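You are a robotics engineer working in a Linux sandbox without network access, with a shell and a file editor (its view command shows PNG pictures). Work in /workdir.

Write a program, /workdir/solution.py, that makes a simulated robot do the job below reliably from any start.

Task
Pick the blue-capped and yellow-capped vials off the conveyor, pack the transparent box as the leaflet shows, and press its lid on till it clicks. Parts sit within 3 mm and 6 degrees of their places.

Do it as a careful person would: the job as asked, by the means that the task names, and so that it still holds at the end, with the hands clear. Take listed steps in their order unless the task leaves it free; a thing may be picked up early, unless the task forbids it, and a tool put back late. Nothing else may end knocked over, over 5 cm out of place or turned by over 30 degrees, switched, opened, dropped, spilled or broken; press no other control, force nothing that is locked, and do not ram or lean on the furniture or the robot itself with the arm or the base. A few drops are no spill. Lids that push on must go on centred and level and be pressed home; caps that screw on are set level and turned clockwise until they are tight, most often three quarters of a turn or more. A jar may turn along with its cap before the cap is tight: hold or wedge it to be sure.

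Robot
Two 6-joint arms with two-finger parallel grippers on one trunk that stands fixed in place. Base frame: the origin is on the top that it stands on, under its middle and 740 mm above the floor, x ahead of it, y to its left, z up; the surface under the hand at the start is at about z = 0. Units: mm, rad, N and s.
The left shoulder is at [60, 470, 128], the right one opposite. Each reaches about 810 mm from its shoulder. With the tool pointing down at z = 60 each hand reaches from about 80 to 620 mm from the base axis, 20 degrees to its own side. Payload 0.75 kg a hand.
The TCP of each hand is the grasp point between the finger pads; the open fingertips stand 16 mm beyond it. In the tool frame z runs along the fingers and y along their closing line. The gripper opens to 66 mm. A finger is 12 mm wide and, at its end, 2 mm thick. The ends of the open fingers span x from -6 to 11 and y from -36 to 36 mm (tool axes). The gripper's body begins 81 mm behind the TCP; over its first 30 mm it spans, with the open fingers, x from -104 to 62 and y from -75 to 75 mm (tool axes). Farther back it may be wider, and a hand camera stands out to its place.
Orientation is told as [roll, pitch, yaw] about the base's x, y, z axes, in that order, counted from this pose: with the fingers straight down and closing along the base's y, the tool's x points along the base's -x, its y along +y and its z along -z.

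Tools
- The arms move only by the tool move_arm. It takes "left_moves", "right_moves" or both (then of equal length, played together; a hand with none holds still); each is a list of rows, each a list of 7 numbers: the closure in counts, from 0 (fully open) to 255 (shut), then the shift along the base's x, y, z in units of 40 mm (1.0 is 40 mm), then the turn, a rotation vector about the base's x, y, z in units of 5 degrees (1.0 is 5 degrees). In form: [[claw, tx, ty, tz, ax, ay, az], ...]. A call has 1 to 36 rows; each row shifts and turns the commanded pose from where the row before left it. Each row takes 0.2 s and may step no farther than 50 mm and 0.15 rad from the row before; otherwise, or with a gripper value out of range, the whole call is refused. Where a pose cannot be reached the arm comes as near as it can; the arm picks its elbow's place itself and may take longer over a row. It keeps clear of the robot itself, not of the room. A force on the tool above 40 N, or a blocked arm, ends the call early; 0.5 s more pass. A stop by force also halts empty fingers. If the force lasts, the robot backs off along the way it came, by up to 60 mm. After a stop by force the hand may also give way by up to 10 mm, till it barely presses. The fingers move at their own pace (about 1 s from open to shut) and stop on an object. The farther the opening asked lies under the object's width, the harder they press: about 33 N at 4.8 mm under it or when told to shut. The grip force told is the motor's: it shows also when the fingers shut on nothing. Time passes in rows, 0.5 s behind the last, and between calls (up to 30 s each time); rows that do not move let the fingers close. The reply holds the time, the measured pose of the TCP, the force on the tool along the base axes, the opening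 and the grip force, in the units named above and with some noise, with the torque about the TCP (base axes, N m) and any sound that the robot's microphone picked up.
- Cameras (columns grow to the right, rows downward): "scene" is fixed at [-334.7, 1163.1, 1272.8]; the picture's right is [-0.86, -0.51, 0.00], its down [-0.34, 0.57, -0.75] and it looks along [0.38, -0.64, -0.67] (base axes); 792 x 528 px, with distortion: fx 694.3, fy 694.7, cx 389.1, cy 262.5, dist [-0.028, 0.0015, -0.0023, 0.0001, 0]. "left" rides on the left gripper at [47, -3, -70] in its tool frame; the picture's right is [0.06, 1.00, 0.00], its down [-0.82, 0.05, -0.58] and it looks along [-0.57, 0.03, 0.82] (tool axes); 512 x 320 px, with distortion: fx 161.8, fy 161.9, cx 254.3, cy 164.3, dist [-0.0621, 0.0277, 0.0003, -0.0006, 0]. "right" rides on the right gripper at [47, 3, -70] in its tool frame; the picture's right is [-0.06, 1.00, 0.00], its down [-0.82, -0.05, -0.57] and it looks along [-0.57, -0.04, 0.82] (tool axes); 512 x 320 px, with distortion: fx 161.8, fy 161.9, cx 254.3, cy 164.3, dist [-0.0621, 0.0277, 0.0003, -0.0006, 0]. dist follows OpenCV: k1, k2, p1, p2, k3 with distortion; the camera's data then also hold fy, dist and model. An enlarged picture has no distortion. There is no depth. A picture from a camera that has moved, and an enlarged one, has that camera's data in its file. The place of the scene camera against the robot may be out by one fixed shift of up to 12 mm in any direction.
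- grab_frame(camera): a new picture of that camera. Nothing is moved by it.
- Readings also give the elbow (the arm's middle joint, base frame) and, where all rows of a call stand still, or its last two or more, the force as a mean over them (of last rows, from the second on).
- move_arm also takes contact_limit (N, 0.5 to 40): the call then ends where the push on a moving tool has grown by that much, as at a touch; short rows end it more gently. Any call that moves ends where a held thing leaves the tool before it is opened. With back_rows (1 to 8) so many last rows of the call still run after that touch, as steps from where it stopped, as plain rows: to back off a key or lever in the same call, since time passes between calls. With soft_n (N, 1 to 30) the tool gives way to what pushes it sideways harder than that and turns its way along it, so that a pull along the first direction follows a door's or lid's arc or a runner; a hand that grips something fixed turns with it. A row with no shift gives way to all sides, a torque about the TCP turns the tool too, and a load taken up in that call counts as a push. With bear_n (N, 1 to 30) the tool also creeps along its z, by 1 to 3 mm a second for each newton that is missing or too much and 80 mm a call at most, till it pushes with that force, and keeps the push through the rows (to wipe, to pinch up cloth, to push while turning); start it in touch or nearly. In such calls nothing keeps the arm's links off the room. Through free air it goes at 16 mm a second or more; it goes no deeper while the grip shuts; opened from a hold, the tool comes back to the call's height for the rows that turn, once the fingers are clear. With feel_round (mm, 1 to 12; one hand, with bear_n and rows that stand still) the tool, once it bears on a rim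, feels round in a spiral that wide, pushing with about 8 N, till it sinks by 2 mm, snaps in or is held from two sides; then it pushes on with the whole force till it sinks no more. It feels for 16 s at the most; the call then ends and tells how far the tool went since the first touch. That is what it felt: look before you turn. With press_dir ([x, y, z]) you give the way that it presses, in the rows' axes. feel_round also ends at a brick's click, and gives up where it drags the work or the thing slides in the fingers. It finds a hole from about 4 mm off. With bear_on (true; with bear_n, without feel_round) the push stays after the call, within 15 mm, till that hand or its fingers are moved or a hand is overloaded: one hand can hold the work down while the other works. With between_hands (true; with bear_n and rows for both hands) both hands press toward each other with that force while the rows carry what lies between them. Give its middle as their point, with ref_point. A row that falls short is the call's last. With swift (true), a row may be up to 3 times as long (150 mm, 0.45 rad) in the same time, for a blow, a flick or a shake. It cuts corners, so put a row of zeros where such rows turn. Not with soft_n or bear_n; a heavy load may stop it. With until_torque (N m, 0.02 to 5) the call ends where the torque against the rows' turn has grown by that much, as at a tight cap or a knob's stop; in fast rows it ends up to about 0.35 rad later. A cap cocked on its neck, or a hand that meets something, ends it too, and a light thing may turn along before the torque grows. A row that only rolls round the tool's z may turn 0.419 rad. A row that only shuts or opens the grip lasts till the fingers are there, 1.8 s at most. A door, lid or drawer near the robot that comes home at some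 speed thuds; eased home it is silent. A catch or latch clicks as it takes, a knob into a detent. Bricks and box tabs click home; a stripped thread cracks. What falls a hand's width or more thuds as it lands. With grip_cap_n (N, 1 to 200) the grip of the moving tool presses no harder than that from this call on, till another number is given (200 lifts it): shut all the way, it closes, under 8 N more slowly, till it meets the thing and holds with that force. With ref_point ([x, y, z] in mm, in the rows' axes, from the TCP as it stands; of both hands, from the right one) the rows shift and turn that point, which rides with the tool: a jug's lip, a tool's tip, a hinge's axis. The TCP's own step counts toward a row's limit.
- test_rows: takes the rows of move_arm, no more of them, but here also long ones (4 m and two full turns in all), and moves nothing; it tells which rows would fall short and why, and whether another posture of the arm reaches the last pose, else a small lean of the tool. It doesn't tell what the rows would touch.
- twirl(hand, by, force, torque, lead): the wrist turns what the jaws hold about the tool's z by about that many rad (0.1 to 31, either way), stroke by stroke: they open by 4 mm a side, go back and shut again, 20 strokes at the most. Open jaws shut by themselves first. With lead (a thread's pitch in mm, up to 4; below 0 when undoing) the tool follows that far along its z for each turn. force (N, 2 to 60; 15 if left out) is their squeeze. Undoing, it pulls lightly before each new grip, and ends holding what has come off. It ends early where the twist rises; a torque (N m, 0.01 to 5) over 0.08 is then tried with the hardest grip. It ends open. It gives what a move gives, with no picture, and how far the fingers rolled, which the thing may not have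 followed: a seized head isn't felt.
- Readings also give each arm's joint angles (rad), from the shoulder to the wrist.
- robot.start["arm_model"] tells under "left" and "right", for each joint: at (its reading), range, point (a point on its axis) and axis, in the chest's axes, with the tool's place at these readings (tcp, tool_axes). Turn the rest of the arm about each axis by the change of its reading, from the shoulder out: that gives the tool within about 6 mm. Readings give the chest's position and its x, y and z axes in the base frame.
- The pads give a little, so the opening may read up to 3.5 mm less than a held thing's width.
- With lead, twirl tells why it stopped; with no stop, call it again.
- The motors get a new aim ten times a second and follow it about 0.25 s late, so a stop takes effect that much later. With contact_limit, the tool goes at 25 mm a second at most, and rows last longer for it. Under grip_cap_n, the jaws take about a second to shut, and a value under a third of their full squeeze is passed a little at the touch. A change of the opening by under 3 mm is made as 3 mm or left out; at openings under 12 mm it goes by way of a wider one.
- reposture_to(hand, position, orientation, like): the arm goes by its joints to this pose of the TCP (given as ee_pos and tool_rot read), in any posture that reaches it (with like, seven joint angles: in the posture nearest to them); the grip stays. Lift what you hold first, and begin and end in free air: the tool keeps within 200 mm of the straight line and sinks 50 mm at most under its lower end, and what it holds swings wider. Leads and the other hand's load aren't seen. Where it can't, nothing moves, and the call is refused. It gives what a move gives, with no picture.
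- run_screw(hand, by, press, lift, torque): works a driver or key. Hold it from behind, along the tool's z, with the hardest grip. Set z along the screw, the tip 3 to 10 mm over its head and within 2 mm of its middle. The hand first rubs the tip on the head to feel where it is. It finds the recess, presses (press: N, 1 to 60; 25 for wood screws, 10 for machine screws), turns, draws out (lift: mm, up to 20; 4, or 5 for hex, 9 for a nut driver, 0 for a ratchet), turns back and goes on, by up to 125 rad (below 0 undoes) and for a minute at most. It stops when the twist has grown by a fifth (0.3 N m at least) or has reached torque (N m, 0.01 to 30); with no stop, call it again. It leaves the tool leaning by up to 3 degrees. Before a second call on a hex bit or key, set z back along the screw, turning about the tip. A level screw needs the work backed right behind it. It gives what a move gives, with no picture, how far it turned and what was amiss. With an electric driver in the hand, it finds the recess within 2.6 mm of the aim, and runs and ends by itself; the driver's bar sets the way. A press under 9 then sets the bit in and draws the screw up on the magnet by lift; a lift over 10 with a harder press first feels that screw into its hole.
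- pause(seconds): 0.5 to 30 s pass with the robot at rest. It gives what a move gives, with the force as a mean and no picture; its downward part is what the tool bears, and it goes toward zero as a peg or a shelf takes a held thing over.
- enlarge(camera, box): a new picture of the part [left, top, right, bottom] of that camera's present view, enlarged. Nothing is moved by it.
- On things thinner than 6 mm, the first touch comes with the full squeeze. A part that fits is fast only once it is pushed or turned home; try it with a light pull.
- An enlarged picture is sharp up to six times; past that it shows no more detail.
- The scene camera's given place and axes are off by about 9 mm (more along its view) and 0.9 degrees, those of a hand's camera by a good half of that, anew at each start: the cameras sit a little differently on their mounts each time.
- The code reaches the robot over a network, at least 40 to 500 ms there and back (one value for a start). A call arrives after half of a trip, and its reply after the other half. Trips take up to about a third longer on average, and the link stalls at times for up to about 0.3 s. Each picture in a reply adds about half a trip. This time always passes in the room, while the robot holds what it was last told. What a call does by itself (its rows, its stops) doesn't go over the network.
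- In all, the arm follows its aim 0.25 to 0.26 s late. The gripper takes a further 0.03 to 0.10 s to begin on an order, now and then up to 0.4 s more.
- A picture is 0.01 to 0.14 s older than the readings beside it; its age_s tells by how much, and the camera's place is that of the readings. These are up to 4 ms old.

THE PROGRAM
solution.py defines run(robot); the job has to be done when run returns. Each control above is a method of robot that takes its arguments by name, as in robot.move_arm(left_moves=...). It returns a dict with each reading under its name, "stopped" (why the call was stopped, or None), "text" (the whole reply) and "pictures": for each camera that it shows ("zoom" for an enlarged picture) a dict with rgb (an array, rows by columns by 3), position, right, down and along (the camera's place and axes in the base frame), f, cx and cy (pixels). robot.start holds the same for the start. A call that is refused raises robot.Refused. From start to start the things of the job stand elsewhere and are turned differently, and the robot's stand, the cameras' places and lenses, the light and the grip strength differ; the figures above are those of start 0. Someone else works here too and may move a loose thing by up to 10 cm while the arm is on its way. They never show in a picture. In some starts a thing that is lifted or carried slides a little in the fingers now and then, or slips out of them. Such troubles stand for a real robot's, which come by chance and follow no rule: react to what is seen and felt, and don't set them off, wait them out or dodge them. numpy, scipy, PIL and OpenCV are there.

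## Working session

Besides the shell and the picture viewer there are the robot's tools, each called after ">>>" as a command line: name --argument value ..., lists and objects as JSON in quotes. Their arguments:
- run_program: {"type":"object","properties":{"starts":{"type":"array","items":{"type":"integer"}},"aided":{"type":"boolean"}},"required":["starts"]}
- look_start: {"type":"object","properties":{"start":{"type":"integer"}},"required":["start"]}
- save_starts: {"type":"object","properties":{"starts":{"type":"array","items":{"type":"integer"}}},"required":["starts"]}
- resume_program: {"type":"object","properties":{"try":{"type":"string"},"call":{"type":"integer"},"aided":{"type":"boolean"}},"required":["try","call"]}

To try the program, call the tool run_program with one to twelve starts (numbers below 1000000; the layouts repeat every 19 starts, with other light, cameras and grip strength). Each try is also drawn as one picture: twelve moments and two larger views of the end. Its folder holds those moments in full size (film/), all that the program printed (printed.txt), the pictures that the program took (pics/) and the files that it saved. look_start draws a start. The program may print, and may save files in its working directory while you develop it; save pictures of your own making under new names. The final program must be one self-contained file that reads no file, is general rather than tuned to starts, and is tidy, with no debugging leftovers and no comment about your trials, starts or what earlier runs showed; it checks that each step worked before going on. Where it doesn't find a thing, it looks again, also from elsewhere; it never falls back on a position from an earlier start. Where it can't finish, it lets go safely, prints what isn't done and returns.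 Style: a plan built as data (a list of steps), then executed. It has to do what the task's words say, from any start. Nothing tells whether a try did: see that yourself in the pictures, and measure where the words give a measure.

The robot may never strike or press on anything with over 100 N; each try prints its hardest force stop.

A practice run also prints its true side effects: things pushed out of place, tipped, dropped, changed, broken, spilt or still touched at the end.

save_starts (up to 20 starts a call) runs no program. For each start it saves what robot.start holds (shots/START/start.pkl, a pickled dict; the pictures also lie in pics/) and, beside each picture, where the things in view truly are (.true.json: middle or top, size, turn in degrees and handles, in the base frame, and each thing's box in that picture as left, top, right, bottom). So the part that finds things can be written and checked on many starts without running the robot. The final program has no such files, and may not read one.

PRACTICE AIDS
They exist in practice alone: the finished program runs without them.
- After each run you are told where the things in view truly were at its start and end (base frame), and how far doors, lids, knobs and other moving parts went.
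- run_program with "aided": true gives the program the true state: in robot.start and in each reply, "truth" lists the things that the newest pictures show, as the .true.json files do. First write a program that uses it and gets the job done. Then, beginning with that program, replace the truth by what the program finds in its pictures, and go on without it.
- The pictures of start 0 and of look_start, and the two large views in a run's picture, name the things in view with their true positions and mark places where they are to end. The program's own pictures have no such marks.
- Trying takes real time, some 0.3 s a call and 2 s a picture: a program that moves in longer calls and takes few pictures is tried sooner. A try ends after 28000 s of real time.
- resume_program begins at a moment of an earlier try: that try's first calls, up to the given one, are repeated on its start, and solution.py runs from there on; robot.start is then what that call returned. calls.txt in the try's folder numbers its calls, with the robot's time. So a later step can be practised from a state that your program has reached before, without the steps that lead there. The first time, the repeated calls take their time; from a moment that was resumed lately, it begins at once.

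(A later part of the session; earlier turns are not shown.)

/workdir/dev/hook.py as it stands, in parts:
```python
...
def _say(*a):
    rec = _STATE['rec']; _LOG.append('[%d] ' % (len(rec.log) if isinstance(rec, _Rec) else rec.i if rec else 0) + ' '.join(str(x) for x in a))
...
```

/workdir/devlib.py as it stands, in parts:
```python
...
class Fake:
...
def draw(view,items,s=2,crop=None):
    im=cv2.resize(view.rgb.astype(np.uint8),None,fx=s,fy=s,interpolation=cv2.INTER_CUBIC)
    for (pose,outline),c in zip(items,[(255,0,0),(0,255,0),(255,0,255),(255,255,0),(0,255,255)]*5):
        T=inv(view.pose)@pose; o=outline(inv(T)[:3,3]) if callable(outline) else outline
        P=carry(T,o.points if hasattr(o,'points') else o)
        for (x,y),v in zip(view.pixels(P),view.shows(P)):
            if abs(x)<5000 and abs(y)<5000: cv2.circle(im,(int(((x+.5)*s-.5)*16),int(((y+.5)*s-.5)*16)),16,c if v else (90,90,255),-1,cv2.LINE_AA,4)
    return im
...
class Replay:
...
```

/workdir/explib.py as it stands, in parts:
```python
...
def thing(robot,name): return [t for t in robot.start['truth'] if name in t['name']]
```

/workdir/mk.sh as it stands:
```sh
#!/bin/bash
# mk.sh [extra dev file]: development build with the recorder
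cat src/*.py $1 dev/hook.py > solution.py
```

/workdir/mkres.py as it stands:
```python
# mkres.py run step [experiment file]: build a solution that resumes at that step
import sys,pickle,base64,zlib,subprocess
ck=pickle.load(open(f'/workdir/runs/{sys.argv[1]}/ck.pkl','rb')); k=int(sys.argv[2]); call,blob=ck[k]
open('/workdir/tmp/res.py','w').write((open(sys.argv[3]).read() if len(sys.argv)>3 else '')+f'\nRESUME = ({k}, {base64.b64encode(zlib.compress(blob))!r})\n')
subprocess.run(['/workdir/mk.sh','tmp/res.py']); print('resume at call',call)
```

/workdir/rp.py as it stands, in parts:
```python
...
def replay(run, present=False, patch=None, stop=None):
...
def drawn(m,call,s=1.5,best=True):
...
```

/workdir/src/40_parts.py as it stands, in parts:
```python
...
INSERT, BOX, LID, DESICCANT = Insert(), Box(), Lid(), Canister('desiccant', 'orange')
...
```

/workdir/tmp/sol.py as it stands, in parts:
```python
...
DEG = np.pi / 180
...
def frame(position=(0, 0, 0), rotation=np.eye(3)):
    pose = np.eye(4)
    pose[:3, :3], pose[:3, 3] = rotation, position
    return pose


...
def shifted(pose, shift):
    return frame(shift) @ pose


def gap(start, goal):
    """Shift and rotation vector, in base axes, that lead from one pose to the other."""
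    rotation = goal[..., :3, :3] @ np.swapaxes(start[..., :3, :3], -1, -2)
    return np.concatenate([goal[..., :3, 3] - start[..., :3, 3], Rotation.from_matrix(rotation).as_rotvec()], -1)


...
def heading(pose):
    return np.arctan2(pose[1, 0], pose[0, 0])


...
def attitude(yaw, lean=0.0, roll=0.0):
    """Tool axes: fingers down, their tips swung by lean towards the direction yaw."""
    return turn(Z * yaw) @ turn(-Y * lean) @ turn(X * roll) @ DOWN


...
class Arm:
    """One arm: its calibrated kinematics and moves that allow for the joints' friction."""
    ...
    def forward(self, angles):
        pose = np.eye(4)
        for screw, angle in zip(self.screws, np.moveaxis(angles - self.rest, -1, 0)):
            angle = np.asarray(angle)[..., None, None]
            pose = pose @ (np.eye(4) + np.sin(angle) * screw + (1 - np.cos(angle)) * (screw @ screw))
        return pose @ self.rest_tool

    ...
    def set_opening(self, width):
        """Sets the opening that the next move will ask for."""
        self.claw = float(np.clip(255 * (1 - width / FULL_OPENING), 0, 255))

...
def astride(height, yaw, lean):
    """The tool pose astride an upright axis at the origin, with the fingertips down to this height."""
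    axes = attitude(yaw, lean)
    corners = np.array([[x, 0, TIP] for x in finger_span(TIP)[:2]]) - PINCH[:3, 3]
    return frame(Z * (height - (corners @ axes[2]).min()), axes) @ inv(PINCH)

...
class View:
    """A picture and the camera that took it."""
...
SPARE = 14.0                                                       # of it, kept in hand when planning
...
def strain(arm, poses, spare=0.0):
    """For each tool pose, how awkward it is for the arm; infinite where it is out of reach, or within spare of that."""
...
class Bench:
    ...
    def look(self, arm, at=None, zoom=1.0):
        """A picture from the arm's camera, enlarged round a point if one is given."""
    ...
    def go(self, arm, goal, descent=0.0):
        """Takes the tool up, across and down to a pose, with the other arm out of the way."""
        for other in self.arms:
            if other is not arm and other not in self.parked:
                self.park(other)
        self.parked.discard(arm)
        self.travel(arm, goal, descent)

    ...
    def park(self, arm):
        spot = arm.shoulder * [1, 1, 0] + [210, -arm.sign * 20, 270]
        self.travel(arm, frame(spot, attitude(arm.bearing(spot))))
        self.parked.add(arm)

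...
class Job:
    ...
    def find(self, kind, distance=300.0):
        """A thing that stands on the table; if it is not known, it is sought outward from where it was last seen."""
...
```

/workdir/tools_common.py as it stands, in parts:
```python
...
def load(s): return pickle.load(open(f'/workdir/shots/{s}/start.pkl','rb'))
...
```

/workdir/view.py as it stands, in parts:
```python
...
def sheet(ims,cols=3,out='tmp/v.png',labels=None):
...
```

>>> run_program --starts '[18,15,4,8]'

```text
start 18: the program ran to its end; ended at 247 s after 121 calls; force stops 1, the hardest at 44 N; side effects: sv lid is still touched; picture: runs/019_start18/film.png
truly, at the start (base frame, mm): vial insert middle [127.0, 235.0, 19.0], turned -65.0 degrees; blue-capped sample vial middle [435.0, 325.0, 74.0], turned -102.0 degrees; blue-capped sample vial middle [436.0, 265.0, 74.0], turned -87.0 degrees; yellow-capped solvent vial middle [421.0, 383.0, 74.0], turned -111.0 degrees; blue-capped sample vial middle [432.0, 152.0, 74.0], turned -117.0 degrees; blue-capped sample vial middle [421.0, 82.0, 74.0], turned 57.0 degrees; yellow-capped solvent vial middle [429.0, 33.0, 74.0], turned -91.0 degrees; blue-capped sample vial middle [426.0, -26.0, 74.0], turned -84.0 degrees; blue-capped sample vial middle [434.0, -146.0, 74.0], turned -117.0 degrees; yellow-capped solvent vial middle [434.0, -207.0, 74.0], turned -138.0 degrees; blue-capped sample vial middle [428.0, -278.0, 74.0], turned -89.0 degrees; blue-capped sample vial middle [427.0, -325.0, 74.0], turned -108.0 degrees; yellow-capped solvent vial middle [428.0, -387.0, 74.0], turned -125.0 degrees; desiccant canister middle [297.0, -186.0, 16.0], turned 4.0 degrees; transparent lid middle [267.0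, -340.0, 16.0], turned 151.0 degrees; red-capped sample vial middle [434.0, -84.0, 74.0], turned -134.0 degrees
truly, at the end (base frame, mm): vial insert middle [274.0, -27.0, 23.0], turned -90.0 degrees; blue-capped sample vial middle [435.0, 325.0, 74.0], turned -102.0 degrees; blue-capped sample vial middle [436.0, 265.0, 74.0], turned -87.0 degrees; yellow-capped solvent vial middle [421.0, 383.0, 74.0], turned -111.0 degrees; blue-capped sample vial middle [432.0, 152.0, 74.0], turned -117.0 degrees; blue-capped sample vial middle [421.0, 82.0, 74.0], turned 57.0 degrees; yellow-capped solvent vial middle [429.0, 33.0, 74.0], turned -91.0 degrees; blue-capped sample vial middle [426.0, -26.0, 74.0], turned -84.0 degrees; blue-capped sample vial middle [434.0, -146.0, 74.0], turned -117.0 degrees; yellow-capped solvent vial middle [434.0, -207.0, 74.0], turned -138.0 degrees; blue-capped sample vial middle [428.0, -278.0, 74.0], turned -89.0 degrees; blue-capped sample vial middle [427.0, -325.0, 74.0], turned -108.0 degrees; yellow-capped solvent vial middle [428.0, -387.0, 74.0], turned -125.0 degrees; desiccant canister middle [274.0, -27.0, 38.0], turned 17.0 degrees; transparent lid middle [265.0, -341.0, 38.0], turned 151.0 degrees; red-capped sample vial middle [434.0, -84.0, 74.0], turned -134.0 degrees
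unsure [-2.02 -2.26  0.51 -0.   -0.   -0.  ]
press the lid on till it clicks: the lid cannot be made out in the fingers
^
  File "solution.py", line 1392, in run
    job.recover()
    ~~~~~~~~~~~^^
  File "solution.py", line 1358, in recover
    self.hands.put_back(arm)
    ~~~~~~~~~~~~~~~~~~~^^^^^
  File "solution.py", line 1184, in put_back
    arm.move(self.origin, pace=5.0, touching=True)
    ~~~~~~~~^^^^^^^^^^^^^^^^^^^^^^^^^^^^^^^^^^^^^^
  File "solution.py", line 283, in move
    self.follow(trail, touching)
    ~~~~~~~~~~~^^^^^^^^^^^^^^^^^
  File "solution.py", line 260, in follow
    raise Trouble(f'the {self.side} arm was {stopped.split(";")[0]}')
<run_path>.Trouble: the right arm was stopped in row 9 (right hand): the force on the tool passed its limit at 44 N (the readings are from after the stop)

real 281 s, cpu 23 s, calls 121, pictures 42

start 15: the program ran to its end; ended at 165 s after 77 calls; force stops 0; side effects: none; picture: runs/019_start15/film.png
truly, at the start (base frame, mm): vial insert middle [221.0, 542.0, 19.0], turned 80.0 degrees; blue-capped sample vial middle [426.0, 536.0, 74.0], turned 99.0 degrees; blue-capped sample vial middle [429.0, 411.0, 74.0], turned -95.0 degrees; yellow-capped solvent vial middle [425.0, 366.0, 74.0], turned -135.0 degrees; blue-capped sample vial middle [432.0, 302.0, 74.0], turned -117.0 degrees; blue-capped sample vial middle [439.0, 235.0, 74.0], turned -153.0 degrees; yellow-capped solvent vial middle [429.0, 183.0, 74.0], turned -91.0 degrees; blue-capped sample vial middle [425.0, 118.0, 74.0], turned -86.0 degrees; blue-capped sample vial middle [428.0, 22.0, 74.0], turned 83.0 degrees; yellow-capped solvent vial middle [434.0, -57.0, 74.0], turned -138.0 degrees; blue-capped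 sample vial middle [437.0, -114.0, 74.0], turned -89.0 degrees; blue-capped sample vial middle [427.0, -175.0, 74.0], turned -108.0 degrees; yellow-capped solvent vial middle [438.0, -290.0, 74.0], turned 137.0 degrees; desiccant canister middle [93.0, 148.0, 16.0], turned 2.0 degrees; transparent lid middle [136.0, -196.0, 16.0], turned -131.0 degrees; red-capped sample vial middle [434.0, 66.0, 74.0], turned -134.0 degrees
truly, at the end (base frame, mm): vial insert middle [207.0, 537.0, 19.0], turned 92.0 degrees; blue-capped sample vial middle [426.0, 536.0, 74.0], turned 99.0 degrees; blue-capped sample vial middle [429.0, 411.0, 74.0], turned -95.0 degrees; yellow-capped solvent vial middle [425.0, 366.0, 74.0], turned -135.0 degrees; blue-capped sample vial middle [432.0, 302.0, 74.0], turned -117.0 degrees; blue-capped sample vial middle [439.0, 235.0, 74.0], turned -153.0 degrees; yellow-capped solvent vial middle [429.0, 183.0, 74.0], turned -91.0 degrees; blue-capped sample vial middle [425.0, 118.0, 74.0], turned -86.0 degrees; blue-capped sample vial middle [428.0, 22.0, 74.0], turned 83.0 degrees; yellow-capped solvent vial middle [434.0, -57.0, 74.0], turned -138.0 degrees; blue-capped sample vial middle [437.0, -114.0, 74.0], turned -89.0 degrees; blue-capped sample vial middle [427.0, -175.0, 74.0], turned -108.0 degrees; yellow-capped solvent vial middle [438.0, -290.0, 74.0], turned 137.0 degrees; desiccant canister middle [93.0, 148.0, 16.0], turned 2.0 degrees; transparent lid middle [136.0, -196.0, 16.0], turned -131.0 degrees; large transparent box middle [275.0, 125.0, 31.0], turned -90.0 degrees
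put the insert into the box: the insert cannot be made out in the fingers
put the insert into the box: the fingers do not get down round the insert
put the insert into the box: the fingers do not get down round the insert
Not done: put the insert into the box; calibrate the other arm; put the desiccant into the middle of the insert; press the lid on till it clicks; take the hands clear
real 187 s, cpu 21 s, calls 77, pictures 26

start 4: the program ran to its end; ended at 307 s after 165 calls; force stops 0; side effects: none; picture: runs/019_start4/film.png
truly, at the start (base frame, mm): vial insert middle [198.0, 255.0, 19.0], turned 95.0 degrees; blue-capped sample vial middle [439.0, 355.0, 74.0], turned -102.0 degrees; blue-capped sample vial middle [426.0, 276.0, 74.0], turned -102.0 degrees; yellow-capped solvent vial middle [439.0, 202.0, 74.0], turned 127.0 degrees; blue-capped sample vial middle [432.0, 152.0, 74.0], turned -117.0 degrees; blue-capped sample vial middle [435.0, 95.0, 74.0], turned -50.0 degrees; yellow-capped solvent vial middle [429.0, 33.0, 74.0], turned -91.0 degrees; blue-capped sample vial middle [426.0, -26.0, 74.0], turned -84.0 degrees; blue-capped sample vial middle [421.0, -129.0, 74.0], turned 150.0 degrees; yellow-capped solvent vial middle [434.0, -207.0, 74.0], turned -138.0 degrees; blue-capped sample vial middle [423.0, -268.0, 74.0], turned -91.0 degrees; blue-capped sample vial middle [427.0, -325.0, 74.0], turned -108.0 degrees; yellow-capped solvent vial middle [428.0, -387.0, 74.0], turned -125.0 degrees; desiccant canister middle [149.0, 15.0, 16.0], turned -5.0 degrees; transparent lid middle [257.0, -308.0, 16.0], turned 10.0 degrees; red-capped sample vial middle [434.0, -84.0, 74.0], turned -134.0 degrees
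truly, at the end (base frame, mm): vial insert middle [274.0, -23.0, 23.0], turned 90.0 degrees; blue-capped sample vial middle [439.0, 355.0, 74.0], turned -102.0 degrees; blue-capped sample vial middle [426.0, 276.0, 74.0], turned -102.0 degrees; yellow-capped solvent vial middle [439.0, 202.0, 74.0], turned 127.0 degrees; blue-capped sample vial middle [432.0, 152.0, 74.0], turned -117.0 degrees; blue-capped sample vial middle [435.0, 95.0, 74.0], turned -50.0 degrees; yellow-capped solvent vial middle [429.0, 33.0, 74.0], turned -91.0 degrees; blue-capped sample vial middle [426.0, -26.0, 74.0], turned -84.0 degrees; blue-capped sample vial middle [421.0, -129.0, 74.0], turned 150.0 degrees; yellow-capped solvent vial middle [434.0, -207.0, 74.0], turned -138.0 degrees; blue-capped sample vial middle [423.0, -268.0, 74.0], turned -91.0 degrees; blue-capped sample vial middle [427.0, -325.0, 74.0], turned -108.0 degrees; yellow-capped solvent vial middle [428.0, -387.0, 74.0], turned -125.0 degrees; desiccant canister middle [274.0, -24.0, 38.0], turned -20.0 degrees; transparent lid middle [255.0, -308.0, 16.0], turned 9.0 degrees; red-capped sample vial middle [434.0, -84.0, 74.0], turned -134.0 degrees
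press the lid on till it clicks: the lid cannot be made out in the fingers
press the lid on till it clicks: the lid cannot be made out in the fingers
press the lid on till it clicks: the lid cannot be made out in the fingers
Not done: press the lid on till it clicks; take the hands clear
real 352 s, cpu 30 s, calls 165, pictures 52

start 8: the program ran to its end; ended at 303 s after 160 calls; force stops 0; side effects: none; picture: runs/019_start8/film.png
truly, at the start (base frame, mm): vial insert middle [159.0, 291.0, 19.0], turned 29.0 degrees; blue-capped sample vial middle [385.0, 456.0, 74.0], turned 102.0 degrees; blue-capped sample vial middle [371.0, 352.0, 74.0], turned -156.0 degrees; yellow-capped solvent vial middle [390.0, 266.0, 74.0], turned 79.0 degrees; blue-capped sample vial middle [380.0, 407.0, 74.0], turned -15.0 degrees; blue-capped sample vial middle [385.0, 145.0, 74.0], turned -50.0 degrees; yellow-capped solvent vial middle [379.0, 83.0, 74.0], turned -91.0 degrees; blue-capped sample vial middle [376.0, 24.0, 74.0], turned -84.0 degrees; blue-capped sample vial middle [384.0, -96.0, 74.0], turned -117.0 degrees; yellow-capped solvent vial middle [389.0, -141.0, 74.0], turned 9.0 degrees; blue-capped sample vial middle [375.0, -203.0, 74.0], turned -88.0 degrees; blue-capped sample vial middle [377.0, -275.0, 74.0], turned -108.0 degrees; yellow-capped solvent vial middle [382.0, -395.0, 74.0], turned -83.0 degrees; desiccant canister middle [115.0, -69.0, 16.0], turned -60.0 degrees; transparent lid middle [106.0, -274.0, 16.0], turned -25.0 degrees; red-capped sample vial middle [384.0, -34.0, 74.0], turned -134.0 degrees
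truly, at the end (base frame, mm): vial insert middle [223.0, 24.0, 23.0], turned 90.0 degrees; blue-capped sample vial middle [385.0, 456.0, 74.0], turned 102.0 degrees; blue-capped sample vial middle [371.0, 352.0, 74.0], turned -156.0 degrees; yellow-capped solvent vial middle [390.0, 266.0, 74.0], turned 79.0 degrees; blue-capped sample vial middle [380.0, 407.0, 74.0], turned -15.0 degrees; blue-capped sample vial middle [385.0, 145.0, 74.0], turned -50.0 degrees; yellow-capped solvent vial middle [379.0, 83.0, 74.0], turned -91.0 degrees; blue-capped sample vial middle [376.0, 24.0, 74.0], turned -84.0 degrees; blue-capped sample vial middle [384.0, -96.0, 74.0], turned -117.0 degrees; yellow-capped solvent vial middle [389.0, -141.0, 74.0], turned 9.0 degrees; blue-capped sample vial middle [375.0, -203.0, 74.0], turned -88.0 degrees; yellow-capped solvent vial middle [382.0, -395.0, 74.0], turned -83.0 degrees; desiccant canister middle [223.0, 25.0, 38.0], turned -77.0 degrees; transparent lid middle [104.0, -276.0, 16.0], turned -25.0 degrees; large transparent box middle [225.0, 26.0, 31.0], turned -90.0 degrees; red-capped sample vial middle [384.0, -34.0, 74.0], turned -134.0 degrees
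press the lid on till it clicks: the lid cannot be made out in the fingers
press the lid on till it clicks: the lid cannot be made out in the fingers
press the lid on till it clicks: the lid cannot be made out in the fingers
Not done: press the lid on till it clicks; take the hands clear
real 343 s, cpu 29 s, calls 160, pictures 50
```

```bash
cd /workdir && cut -c1-190 runs/019_start15/log.txt | tail -28; echo; cut -c1-190 runs/019_start4/log.txt | sed -n '/STEP 4/,$p' | head -42; cat > t26.py <<'EOF'
from rp import *
ims=[]
for run,n in (('019_start15',[-4,-3,-2]),('019_start4',[-3,-2,-1]),('019_start8',[-3,-2,-1])):
    m=replay(run); C=sorted(m.views)
    if run=='019_start15': k=[i for i,c in enumerate(C) if m.views[c].load0][0]; sel=[C[k-1],C[k],C[k+2]]
    else: sel=[C[i] for i in n]
    ims+=[drawn(m,c,1.25) for c in sel]
sheet(ims,3)
EOF
python3 t26.py
```

```text
[33] learn left box 0.11 [267.86 118.94   0.  ] 88.88 share 1.00 n 214
[35] learn left box 0.30 [267.93 118.92   0.  ] 88.97 share 0.98 n 197
[37] learn left box 0.28 [267.95 118.8    0.  ] 88.99 share 0.99 n 272
[37] STEP 2 put the insert into the box
[37] found insert [222.43 536.59   0.  ] 79
[37] grasp left insert [222.43 536.59   0.  ] -> [267.95 118.8    4.  ] cost 1.0 lean 0 z 38.0
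[40] learn left box 1.04 [268.2  118.85   0.  ] 88.99 share 0.96 n 119
[43]   measured [ 0.11 -0.09 -0.18 -0.04  0.07 -0.  ]
[48]   ! pick the insert cannot be made out in the fingers
[48] TROUBLE the insert cannot be made out in the fingers
[53] STEP 2 put the insert into the box
[55] found insert [208.86 532.45   0.  ] 91
[55] grasp left insert [208.86 532.45   0.  ] -> [268.2  118.85   4.  ] cost 0.8 lean 0 z 38.0
[58] learn left box 1.42 [268.15 118.83   0.  ] 89.06 share 0.98 n 161
[61]   measured [-0.43  0.05 -0.52  0.01 -0.22  0.  ]
[62]    ## ["left hand out of reach, approached as far as the arm can: row 7 (row 7: the arm would meet the robot's body; short by 7.0 mm and 0.0 rad)"]
[63]     nudge miss [-0.2  -0.53  8.17  0.15  0.16 -0.38] z 36.7 F [0.7 0.  5.5]
[63]   ! pick the fingers do not get down round the insert
[63] TROUBLE the fingers do not get down round the insert
[65] STEP 2 put the insert into the box
[67] found insert [208.41 532.27   0.  ] 91
[67] grasp left insert [208.41 532.27   0.  ] -> [268.15 118.83   4.  ] cost 0.8 lean 0 z 38.0
[70] learn left box 1.31 [268.08 118.84   0.  ] 89.06 share 1.00 n 167
[73]   measured [-0.28  0.21 -0.63  0.05 -0.24 -0.01]
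[74]    ## ["left hand out of reach, approached as far as the arm can: row 7 (row 7: the arm would meet the robot's body; short by 7.0 mm and 0.0 rad)"]
[75]     nudge miss [-0.93 -0.04  8.09 -0.07  0.27  0.23] z 36.5 F [0.2 1.5 5.6]
[75]   ! pick the fingers do not get down round the insert
[75] TROUBLE the fingers do not get down round the insert

[79] STEP 4 put the desiccant into the middle of the insert
[85] found desiccant [153.2   16.33   0.  ] 0
[85] grasp right desiccant [153.2   16.33   0.  ] -> [278.35 -20.92  23.  ] cost 1.0 lean 10 z 41.4
[88]   measured [-0.31 -0.3   1.22 -0.01 -0.02  0.  ]
[93]   load at pinch x,y -0.41 0.04 height 31.5 swing -9.3 roll 0.5 share 1.00 n 57 w 18.3
[93]   picked width 18.3 held [ 4.7  -0.24 31.08]
[96]   load at pinch x,y 0.03 -0.05 height 32.8 swing -8.8 roll 0.3 share 1.00 n 57 w 18.3
[96]   inspect off [ 1.54  0.7  47.04  1.15 -0.21 -0.34] seat vs mark [-0.05  0.26  0.14]
[97]     nudge miss [-0.51 -1.52 -1.49  0.13  0.2   0.02] z 51.7 F [ 0.4 -1.3  3.9]
[98]   load at pinch x,y 0.17 -0.01 height 32.5 swing -9.1 roll 0.2 share 1.00 n 59 w 18.3
[98]   inspect off [-0.74 -1.51 28.67 -0.08  0.45 -0.08] seat vs mark [-0.06  0.03  0.27]
[99]     nudge miss [-0.36  0.    1.53  0.27  0.01  0.16] z 49.8 F [1.4 3.1 4.2]
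[100]     nudge miss [-0.29  0.15 -1.06 -0.11  0.04  0.16] z 45.7 F [ -4.6 -10.5   0.3]
[101]     nudge miss [ 0.76  0.38  1.8  -0.11 -0.22 -0.22] z 35.1 F [0.8 3.4 4.4]
[102]   load at pinch x,y 1.24 0.23 height 32.3 swing -3.2 roll 0.7 share 0.83 n 45 w 18.3
[102]   inspect off [ 1.76  1.71 11.86  4.77 -3.49 -0.  ] seat vs mark [0.08 0.67 0.38]
[103]     nudge miss [ 0.46  0.92  2.96  0.01 -0.19  0.09] z 26.8 F [-3.4 -4.9  1. ]
[104]     nudge miss [ 0.83  1.33  2.42  0.15 -0.27  0.07] z 26.3 F [0.8 2.2 5.7]
[105]     nudge miss [ 0.87  1.3   2.05  0.16 -0.28  0.07] z 25.9 F [-0.9  0.2  4.6]
[108]   measured [-0.65 -0.46  0.19  0.03  0.02  0.  ]
[108] STEP 5 press the lid on till it clicks
[111] found lid [ 266.17 -305.76    0.  ] 10
[111] grasp right lid [ 266.17 -305.76    0.  ] -> [278.91 -22.47  54.  ] cost 0.6 lean 5 z 30.8
[117]   measured [-1.4   0.55  1.49 -0.37 -0.19  0.16]
[119]     nudge miss [-0.62 -1.32 -0.71 -0.1   0.02 -0.13] z 22.4 F [-3.9 -4.9  2. ]
[123]   ! pick the lid cannot be made out in the fingers
[123] TROUBLE the lid cannot be made out in the fingers
[128] STEP 5 press the lid on till it clicks
[130] found lid [ 265.67 -305.07    0.  ] 10
[130] grasp right lid [ 265.67 -305.07    0.  ] -> [278.91 -22.47  54.  ] cost 0.6 lean 5 z 30.8
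[136]   measured [-0.17  0.04  1.58 -0.38 -0.22  0.24]
[138]     nudge miss [ 0.71  0.68 -0.8  -0.02 -0.05  0.01] z 22.4 F [-4.5 -3.8  1.5]
[142]   ! pick the lid cannot be made out in the fingers
[142] TROUBLE the lid cannot be made out in the fingers
[147] STEP 5 press the lid on till it clicks
[149] found lid [ 263.37 -305.53    0.  ] 10
[149] grasp right lid [ 263.37 -305.53    0.  ] -> [278.91 -22.47  54.  ] cost 0.6 lean 5 z 30.8
[155]   measured [-0.06 -0.21  1.33 -0.38 -0.2   0.18]
[160]   ! pick the lid cannot be made out in the fingers
[160] TROUBLE the lid cannot be made out in the fingers
put the insert into the box: the insert cannot be made out in the fingers
put the insert into the box: the fingers do not get down round the insert
put the insert into the box: the fingers do not get down round the insert
Not done: put the insert into the box; calibrate the other arm; put the desiccant into the middle of the insert; press the lid on till it clicks; take the hands clear
press the lid on till it clicks: the lid cannot be made out in the fingers
press the lid on till it clicks: the lid cannot be made out in the fingers
press the lid on till it clicks: the lid cannot be made out in the fingers
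Not done: press the lid on till it clicks; take the hands clear
press the lid on till it clicks: the lid cannot be made out in the fingers
press the lid on till it clicks: the lid cannot be made out in the fingers
press the lid on till it clicks: the lid cannot be made out in the fingers
Not done: press the lid on till it clicks; take the hands clear
```

View /workdir/tmp/v.png

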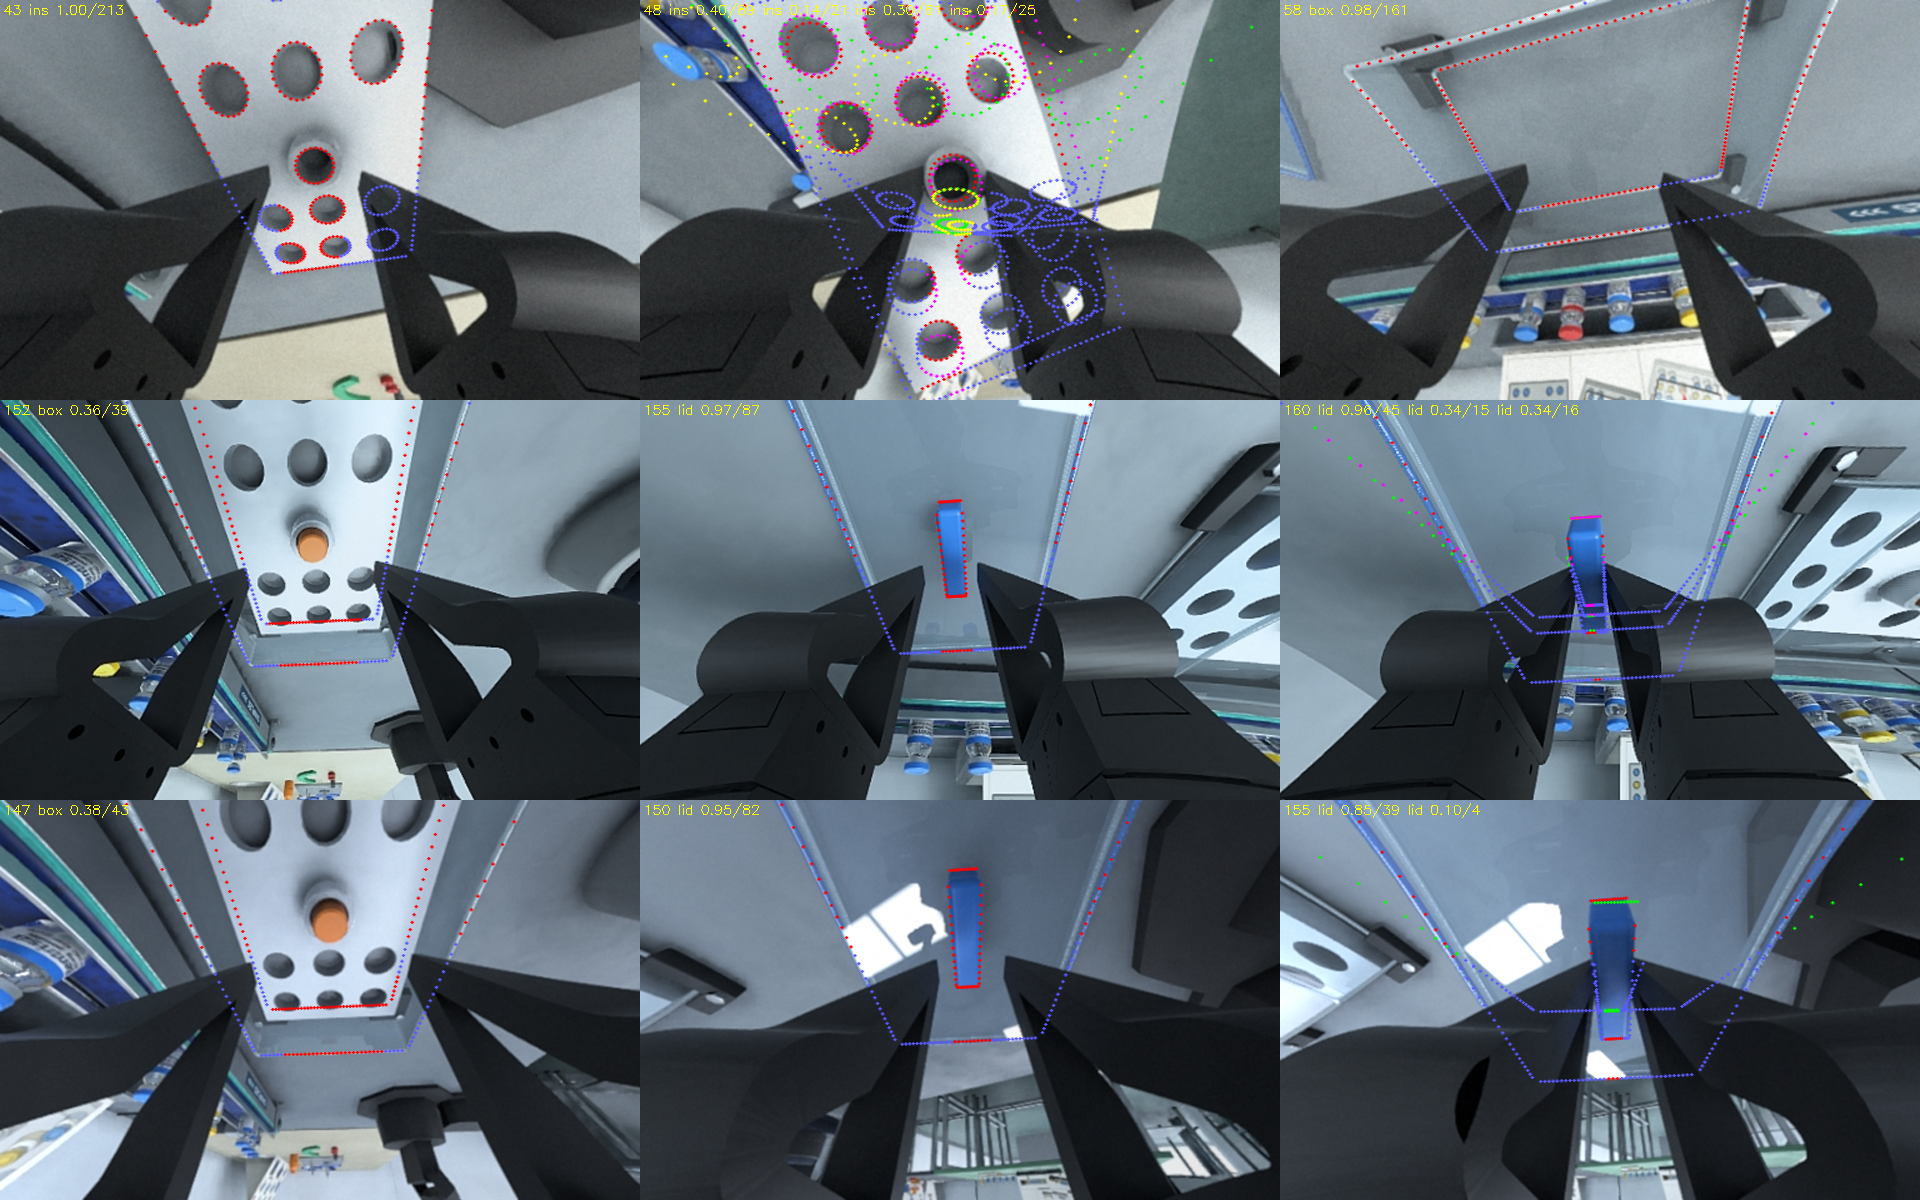

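```bash
cd /workdir && cat shape.py | head -60; cat > dev/e_views.py <<'EOF'

def EXPERIMENT(job):
    b = job.bench; L, R = b.arms
    des, lid = job.find(DESICCANT), job.find(LID)
    shots = []
    def shot(tag, thing, pose, at, zoom, opening=66):
        R.set_opening(opening); b.go(R, pose, 10); v = b.look(R, at, zoom)
        shots.append((tag, v.rgb.astype(np.uint8), v.pose, v.focal, v.centre, np.array(v.dist), v.angles, v.opening, R.errors.copy(), thing.pose.copy()))
    for yaw, lean, h in ((20, 10, 20), (110, 10, 20), (-70, 10, 20), (40, 35, 25), (-100, 0, 30)):
        shot('des', des, shifted(des.pose @ astride(22, yaw * DEG - heading(des.pose), lean * DEG), Z * h), des.place + Z * 20, 2)
    for yaw, lean, h in ((0, 0, 24), (180, 0, 24), (0, 25, 30), (180, 15, 30), (90, 0, 40), (-90, 0, 40), (45, 10, 90), (-135, 0, 90)):
        pose = shifted(lid.pose @ astride(14, yaw * DEG, lean * DEG), Z * h)
        if np.isfinite(strain(R, pose[None], SPARE))[0]: shot('lid', lid, pose, None, 1)
    for yaw, lean, h in ((90, 0, 75), (90, 25, 80), (0, 0, 80), (45, 15, 90), (140, 10, 90), (170, 0, 80)):
        pose = b.station @ astride(h, yaw * DEG, lean * DEG)
        if np.isfinite(strain(R, pose[None], SPARE))[0]: shot('box', b.box, pose, None, 1)
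    _pk.dump(shots, open('shots.pkl', 'wb'))
    b.park(R)
    res = []
    def test(arm, goal):
        start = arm.forward(arm.angles + arm.lead)
        up = frame([*goal[:2, 3], 280], goal[:3, :3])
        rows = [[0, *map(float, s[:3] / 40), *map(float, s[3:] / 5 / DEG)] for s in (gap(start, up), gap(up, goal))]
        t = b.robot.test_rows(**{arm.side + '_moves': rows})['text']; res.append((arm.side, goal, t)); return t
    for d in (120, 140, 160, 180):
        for yaw, lean in ((0, 0), (90, 0), (150, 0), (0, 15), (90, 15), (150, 15)):
            t = test(L, frame([60 + d, 470, 38], attitude(yaw * DEG, lean * DEG))); _say(d, yaw, lean, t[:260].replace('\n', ' '))
    for d in (80, 100, 120, 140):
        for yaw, lean in ((-90, 0), (0, 0), (-150, 0), (-90, 15)):
            t = test(L, frame([d * 0.5, d * 0.87, 40], attitude(yaw * DEG, lean * DEG))); _say('post', d, yaw, lean, t[:260].replace('\n', ' '))
EOF
python3 mkres.py 019_start18 4 dev/e_views.py
```

```text
from devlib import *
def shapefit(items,setp,p0,sig,rounds=5,camsig=(0.3,0.08),reaches=(4,3,2,2,2),free=(1,1,0,0,0,1),margin=2.5):
    """items: list of (view, pose id); poses dict; returns params"""
    views,ids,poses,outline=items; keys=list(poses); p=np.array(p0,float); n=len(p); free=np.array(free,float)
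    x=np.r_[p,np.zeros(6*len(keys)),np.zeros(6*len(views))]; cams=[v.pose for v in views]
    def T(x,i):
        k=keys.index(ids[i]); return twist(x[n+6*len(keys)+6*i:][:6]*np.repeat([camsig[0],camsig[1]*DEG],3))@inv(cams[i])@poses[ids[i]]@twist(x[n+6*k:][:6]*free*np.repeat([1,DEG],3))
    for reach in reaches:
        setp(x[:n]); obs=[]
        for i,v in enumerate(views):
            t=T(x,i); eye=inv(t)[:3,3]; o=outline(eye); u,a,f=trace(v,t,o,reach); f&=v.shows(carry(t,o.points),margin); obs.append((eye,u,a,f))
        def res(x):
            setp(x[:n]); R=[]
            for i,(v,(eye,u,a,f)) in enumerate(zip(views,obs)):
                o=outline(eye)
                if len(o.points)!=len(u): R.append(np.zeros(f.sum())); continue
                R.append(((v.pixels(carry(T(x,i),o.points))-u)*a).sum(1)[f]/0.5)
            return np.r_[np.concatenate(R),(x[:n]-p0)/sig,x[n:n+6*len(keys)]*.02,x[n+6*len(keys):]*1.0]
        r=least_squares(res,x,loss='cauchy',max_nfev=12,diff_step=None,x_scale=1.0); x=r.x
    setp(x[:n]); print('shape',x[:n],'median res px',np.median(abs(r.fun))*0.5,'poses',x[n:n+6*len(keys)].reshape(-1,6)*free)
    return x[:n],[cams[i]@T(x,i) for i in range(len(views))]
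resume at call 79
```

>>> resume_program --try "019_start18" --call 79

```text
start 18: the program ran to its end; ended at 343 s after 111 calls; force stops 0; side effects: none; picture: runs/020_start18/film.png
truly, at the start (base frame, mm): vial insert middle [127.0, 235.0, 19.0], turned -65.0 degrees; blue-capped sample vial middle [435.0, 325.0, 74.0], turned -102.0 degrees; blue-capped sample vial middle [436.0, 265.0, 74.0], turned -87.0 degrees; yellow-capped solvent vial middle [421.0, 383.0, 74.0], turned -111.0 degrees; blue-capped sample vial middle [432.0, 152.0, 74.0], turned -117.0 degrees; blue-capped sample vial middle [421.0, 82.0, 74.0], turned 57.0 degrees; yellow-capped solvent vial middle [429.0, 33.0, 74.0], turned -91.0 degrees; blue-capped sample vial middle [426.0, -26.0, 74.0], turned -84.0 degrees; blue-capped sample vial middle [434.0, -146.0, 74.0], turned -117.0 degrees; yellow-capped solvent vial middle [434.0, -207.0, 74.0], turned -138.0 degrees; blue-capped sample vial middle [428.0, -278.0, 74.0], turned -89.0 degrees; blue-capped sample vial middle [427.0, -325.0, 74.0], turned -108.0 degrees; yellow-capped solvent vial middle [428.0, -387.0, 74.0], turned -125.0 degrees; desiccant canister middle [297.0, -186.0, 16.0], turned 4.0 degrees; transparent lid middle [267.0, -340.0, 16.0], turned 151.0 degrees; red-capped sample vial middle [434.0, -84.0, 74.0], turned -134.0 degrees
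truly, at the end (base frame, mm): vial insert middle [275.0, -26.0, 23.0], turned -90.0 degrees; blue-capped sample vial middle [435.0, 325.0, 74.0], turned -102.0 degrees; blue-capped sample vial middle [436.0, 265.0, 74.0], turned -87.0 degrees; yellow-capped solvent vial middle [421.0, 383.0, 74.0], turned -111.0 degrees; blue-capped sample vial middle [432.0, 152.0, 74.0], turned -117.0 degrees; blue-capped sample vial middle [421.0, 82.0, 74.0], turned 57.0 degrees; yellow-capped solvent vial middle [429.0, 33.0, 74.0], turned -91.0 degrees; blue-capped sample vial middle [426.0, -26.0, 74.0], turned -84.0 degrees; blue-capped sample vial middle [434.0, -146.0, 74.0], turned -117.0 degrees; yellow-capped solvent vial middle [434.0, -207.0, 74.0], turned -138.0 degrees; blue-capped sample vial middle [428.0, -278.0, 74.0], turned -89.0 degrees; blue-capped sample vial middle [427.0, -325.0, 74.0], turned -108.0 degrees; yellow-capped solvent vial middle [428.0, -387.0, 74.0], turned -125.0 degrees; desiccant canister middle [297.0, -186.0, 16.0], turned 4.0 degrees; transparent lid middle [267.0, -340.0, 16.0], turned 151.0 degrees; red-capped sample vial middle [434.0, -84.0, 74.0], turned -134.0 degrees
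real 158 s, cpu 6 s, calls 111, pictures 20
```

```bash
cd /workdir && cut -c1-230 runs/020_start18/log.txt | sed 's/left hand out of reach, approached as far as the arm can//' | grep -v "##" | cut -c1-200; cat > t27.py <<'EOF'
from shape import *
def shots(run='020_start18'):
    r=Replay(run); arm=Arm(Fake(load(18)),'right'); out=[]
    for tag,rgb,pose,f,ce,d,ang,op,err,tp in pickle.load(open(f'runs/{run}/shots.pkl','rb')):
        v=View(dict(rgb=rgb,f=f[0],fy=f[1],cx=ce[0],cy=ce[1],dist=d,position=pose[:3,3],right=pose[:3,0],down=pose[:3,1],along=pose[:3,2]))
        v.arm=arm; v.angles=ang; v.opening=op; arm.errors=err; out.append((tag,v,tp))
    return out
if __name__=='__main__':
    S=shots(); K={'des':DESICCANT,'lid':LID,'box':BOX}
    sheet([draw(v,[(tp,K[t].outline)],0.95) for t,v,tp in S],4)
EOF
python3 t27.py
```

```text
[2] found desiccant [ 294.81 -187.02    0.  ] 0
[4] found lid [ 262.73 -341.7     0.  ] 150
[72] 120 0 0 left hand would fall short: row 2 (row 2: the arm would meet the robot's body; short by 62.0 mm and 0.0 rad; no clear posture reaches the last pose from here)
[73] 120 90 0 left hand would fall short: row 2 (row 2: the arm would meet the robot's body; short by 61.0 mm and 0.0 rad; no clear posture reaches the last pose from here)
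[74] 120 150 0 left hand would fall short: row 2 (row 2: the arm would meet the robot's body; short by 59.0 mm and 0.0 rad; no clear posture reaches the last pose from here)
[75] 120 0 15 left hand would fall short: row 2 (row 2: the arm would meet the robot's body; short by 53.0 mm and 0.0 rad; no clear posture reaches the last pose from here)
[76] 120 90 15 left hand would fall short: row 2 (row 2: the arm would meet the robot's body; short by 62.0 mm and 0.0 rad; no clear posture reaches the last pose from here)
[77] 120 150 15 left hand would fall short: row 2 (row 2: the arm would meet the robot's body; short by 61.0 mm and 0.0 rad; no clear posture reaches the last pose from here)
[78] 140 0 0 every row is in reach
[79] 140 90 0 left hand would fall short: row 2 (row 2: the arm would meet the robot's body; short by 61.0 mm and 0.0 rad; no clear posture reaches the last pose from here)
[80] 140 150 0 left hand would fall short: row 2 (row 2: the arm would meet the robot's body; short by 33.0 mm and 0.0 rad; no clear posture reaches the last pose from here; it does with the tool turn
[81] 140 0 15 left hand would fall short: row 2 (row 2: the arm would meet the robot's body; short by 14.0 mm and 0.0 rad; no clear posture reaches the last pose from here; it does with the tool turne
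[82] 140 90 15 left hand would fall short: row 2 (row 2: the arm would meet the robot's body; short by 59.0 mm and 0.0 rad; no clear posture reaches the last pose from here)
[83] 140 150 15 left hand would fall short: row 2 (row 2: the arm would meet the robot's body; short by 21.0 mm and 0.0 rad; no clear posture reaches the last pose from here; it does with the tool tur
[84] 160 0 0 every row is in reach
[85] 160 90 0 left hand would fall short: row 2 (row 2: the arm would meet the robot's body; short by 21.0 mm and 0.0 rad; no clear posture reaches the last pose from here; it does with the tool turne
[86] 160 150 0 every row is in reach
[87] 160 0 15 every row is in reach
[88] 160 90 15 left hand would fall short: row 2 (row 2: the arm would meet the robot's body; short by 18.0 mm and 0.0 rad; no clear posture reaches the last pose from here; it does with the tool turn
[89] 160 150 15 every row is in reach
[90] 180 0 0 every row is in reach
[91] 180 90 0 every row is in reach
[92] 180 150 0 every row is in reach
[93] 180 0 15 every row is in reach
[94] 180 90 15 every row is in reach
[95] 180 150 15 every row is in reach
[96] post 80 -90 0 every row is in reach
[97] post 80 0 0 left hand would fall short: row 2 (row 2: the arm would meet the robot's body; short by 32.0 mm and 0.0 rad; no clear posture reaches the last pose from here)
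[98] post 80 -150 0 left hand would fall short: row 2 (row 2: the arm would meet the robot's body; short by 145.0 mm and 0.0 rad; no clear posture reaches the last pose from here; it does with the too
[99] post 80 -90 15 every row is in reach
[100] post 100 -90 0 every row is in reach
[101] post 100 0 0 every row is in reach
[102] post 100 -150 0 left hand would fall short: row 2 (row 2: the arm would meet the robot's body; short by 79.0 mm and 0.0 rad; no clear posture reaches the last pose from here; it does with the to
[103] post 100 -90 15 every row is in reach
[104] post 120 -90 0 every row is in reach
[105] post 120 0 0 every row is in reach
[106] post 120 -150 0 every row is in reach
[107] post 120 -90 15 every row is in reach
[108] post 140 -90 0 every row is in reach
[109] post 140 0 0 every row is in reach
[110] post 140 -150 0 every row is in reach
[111] post 140 -90 15 every row is in reach
```

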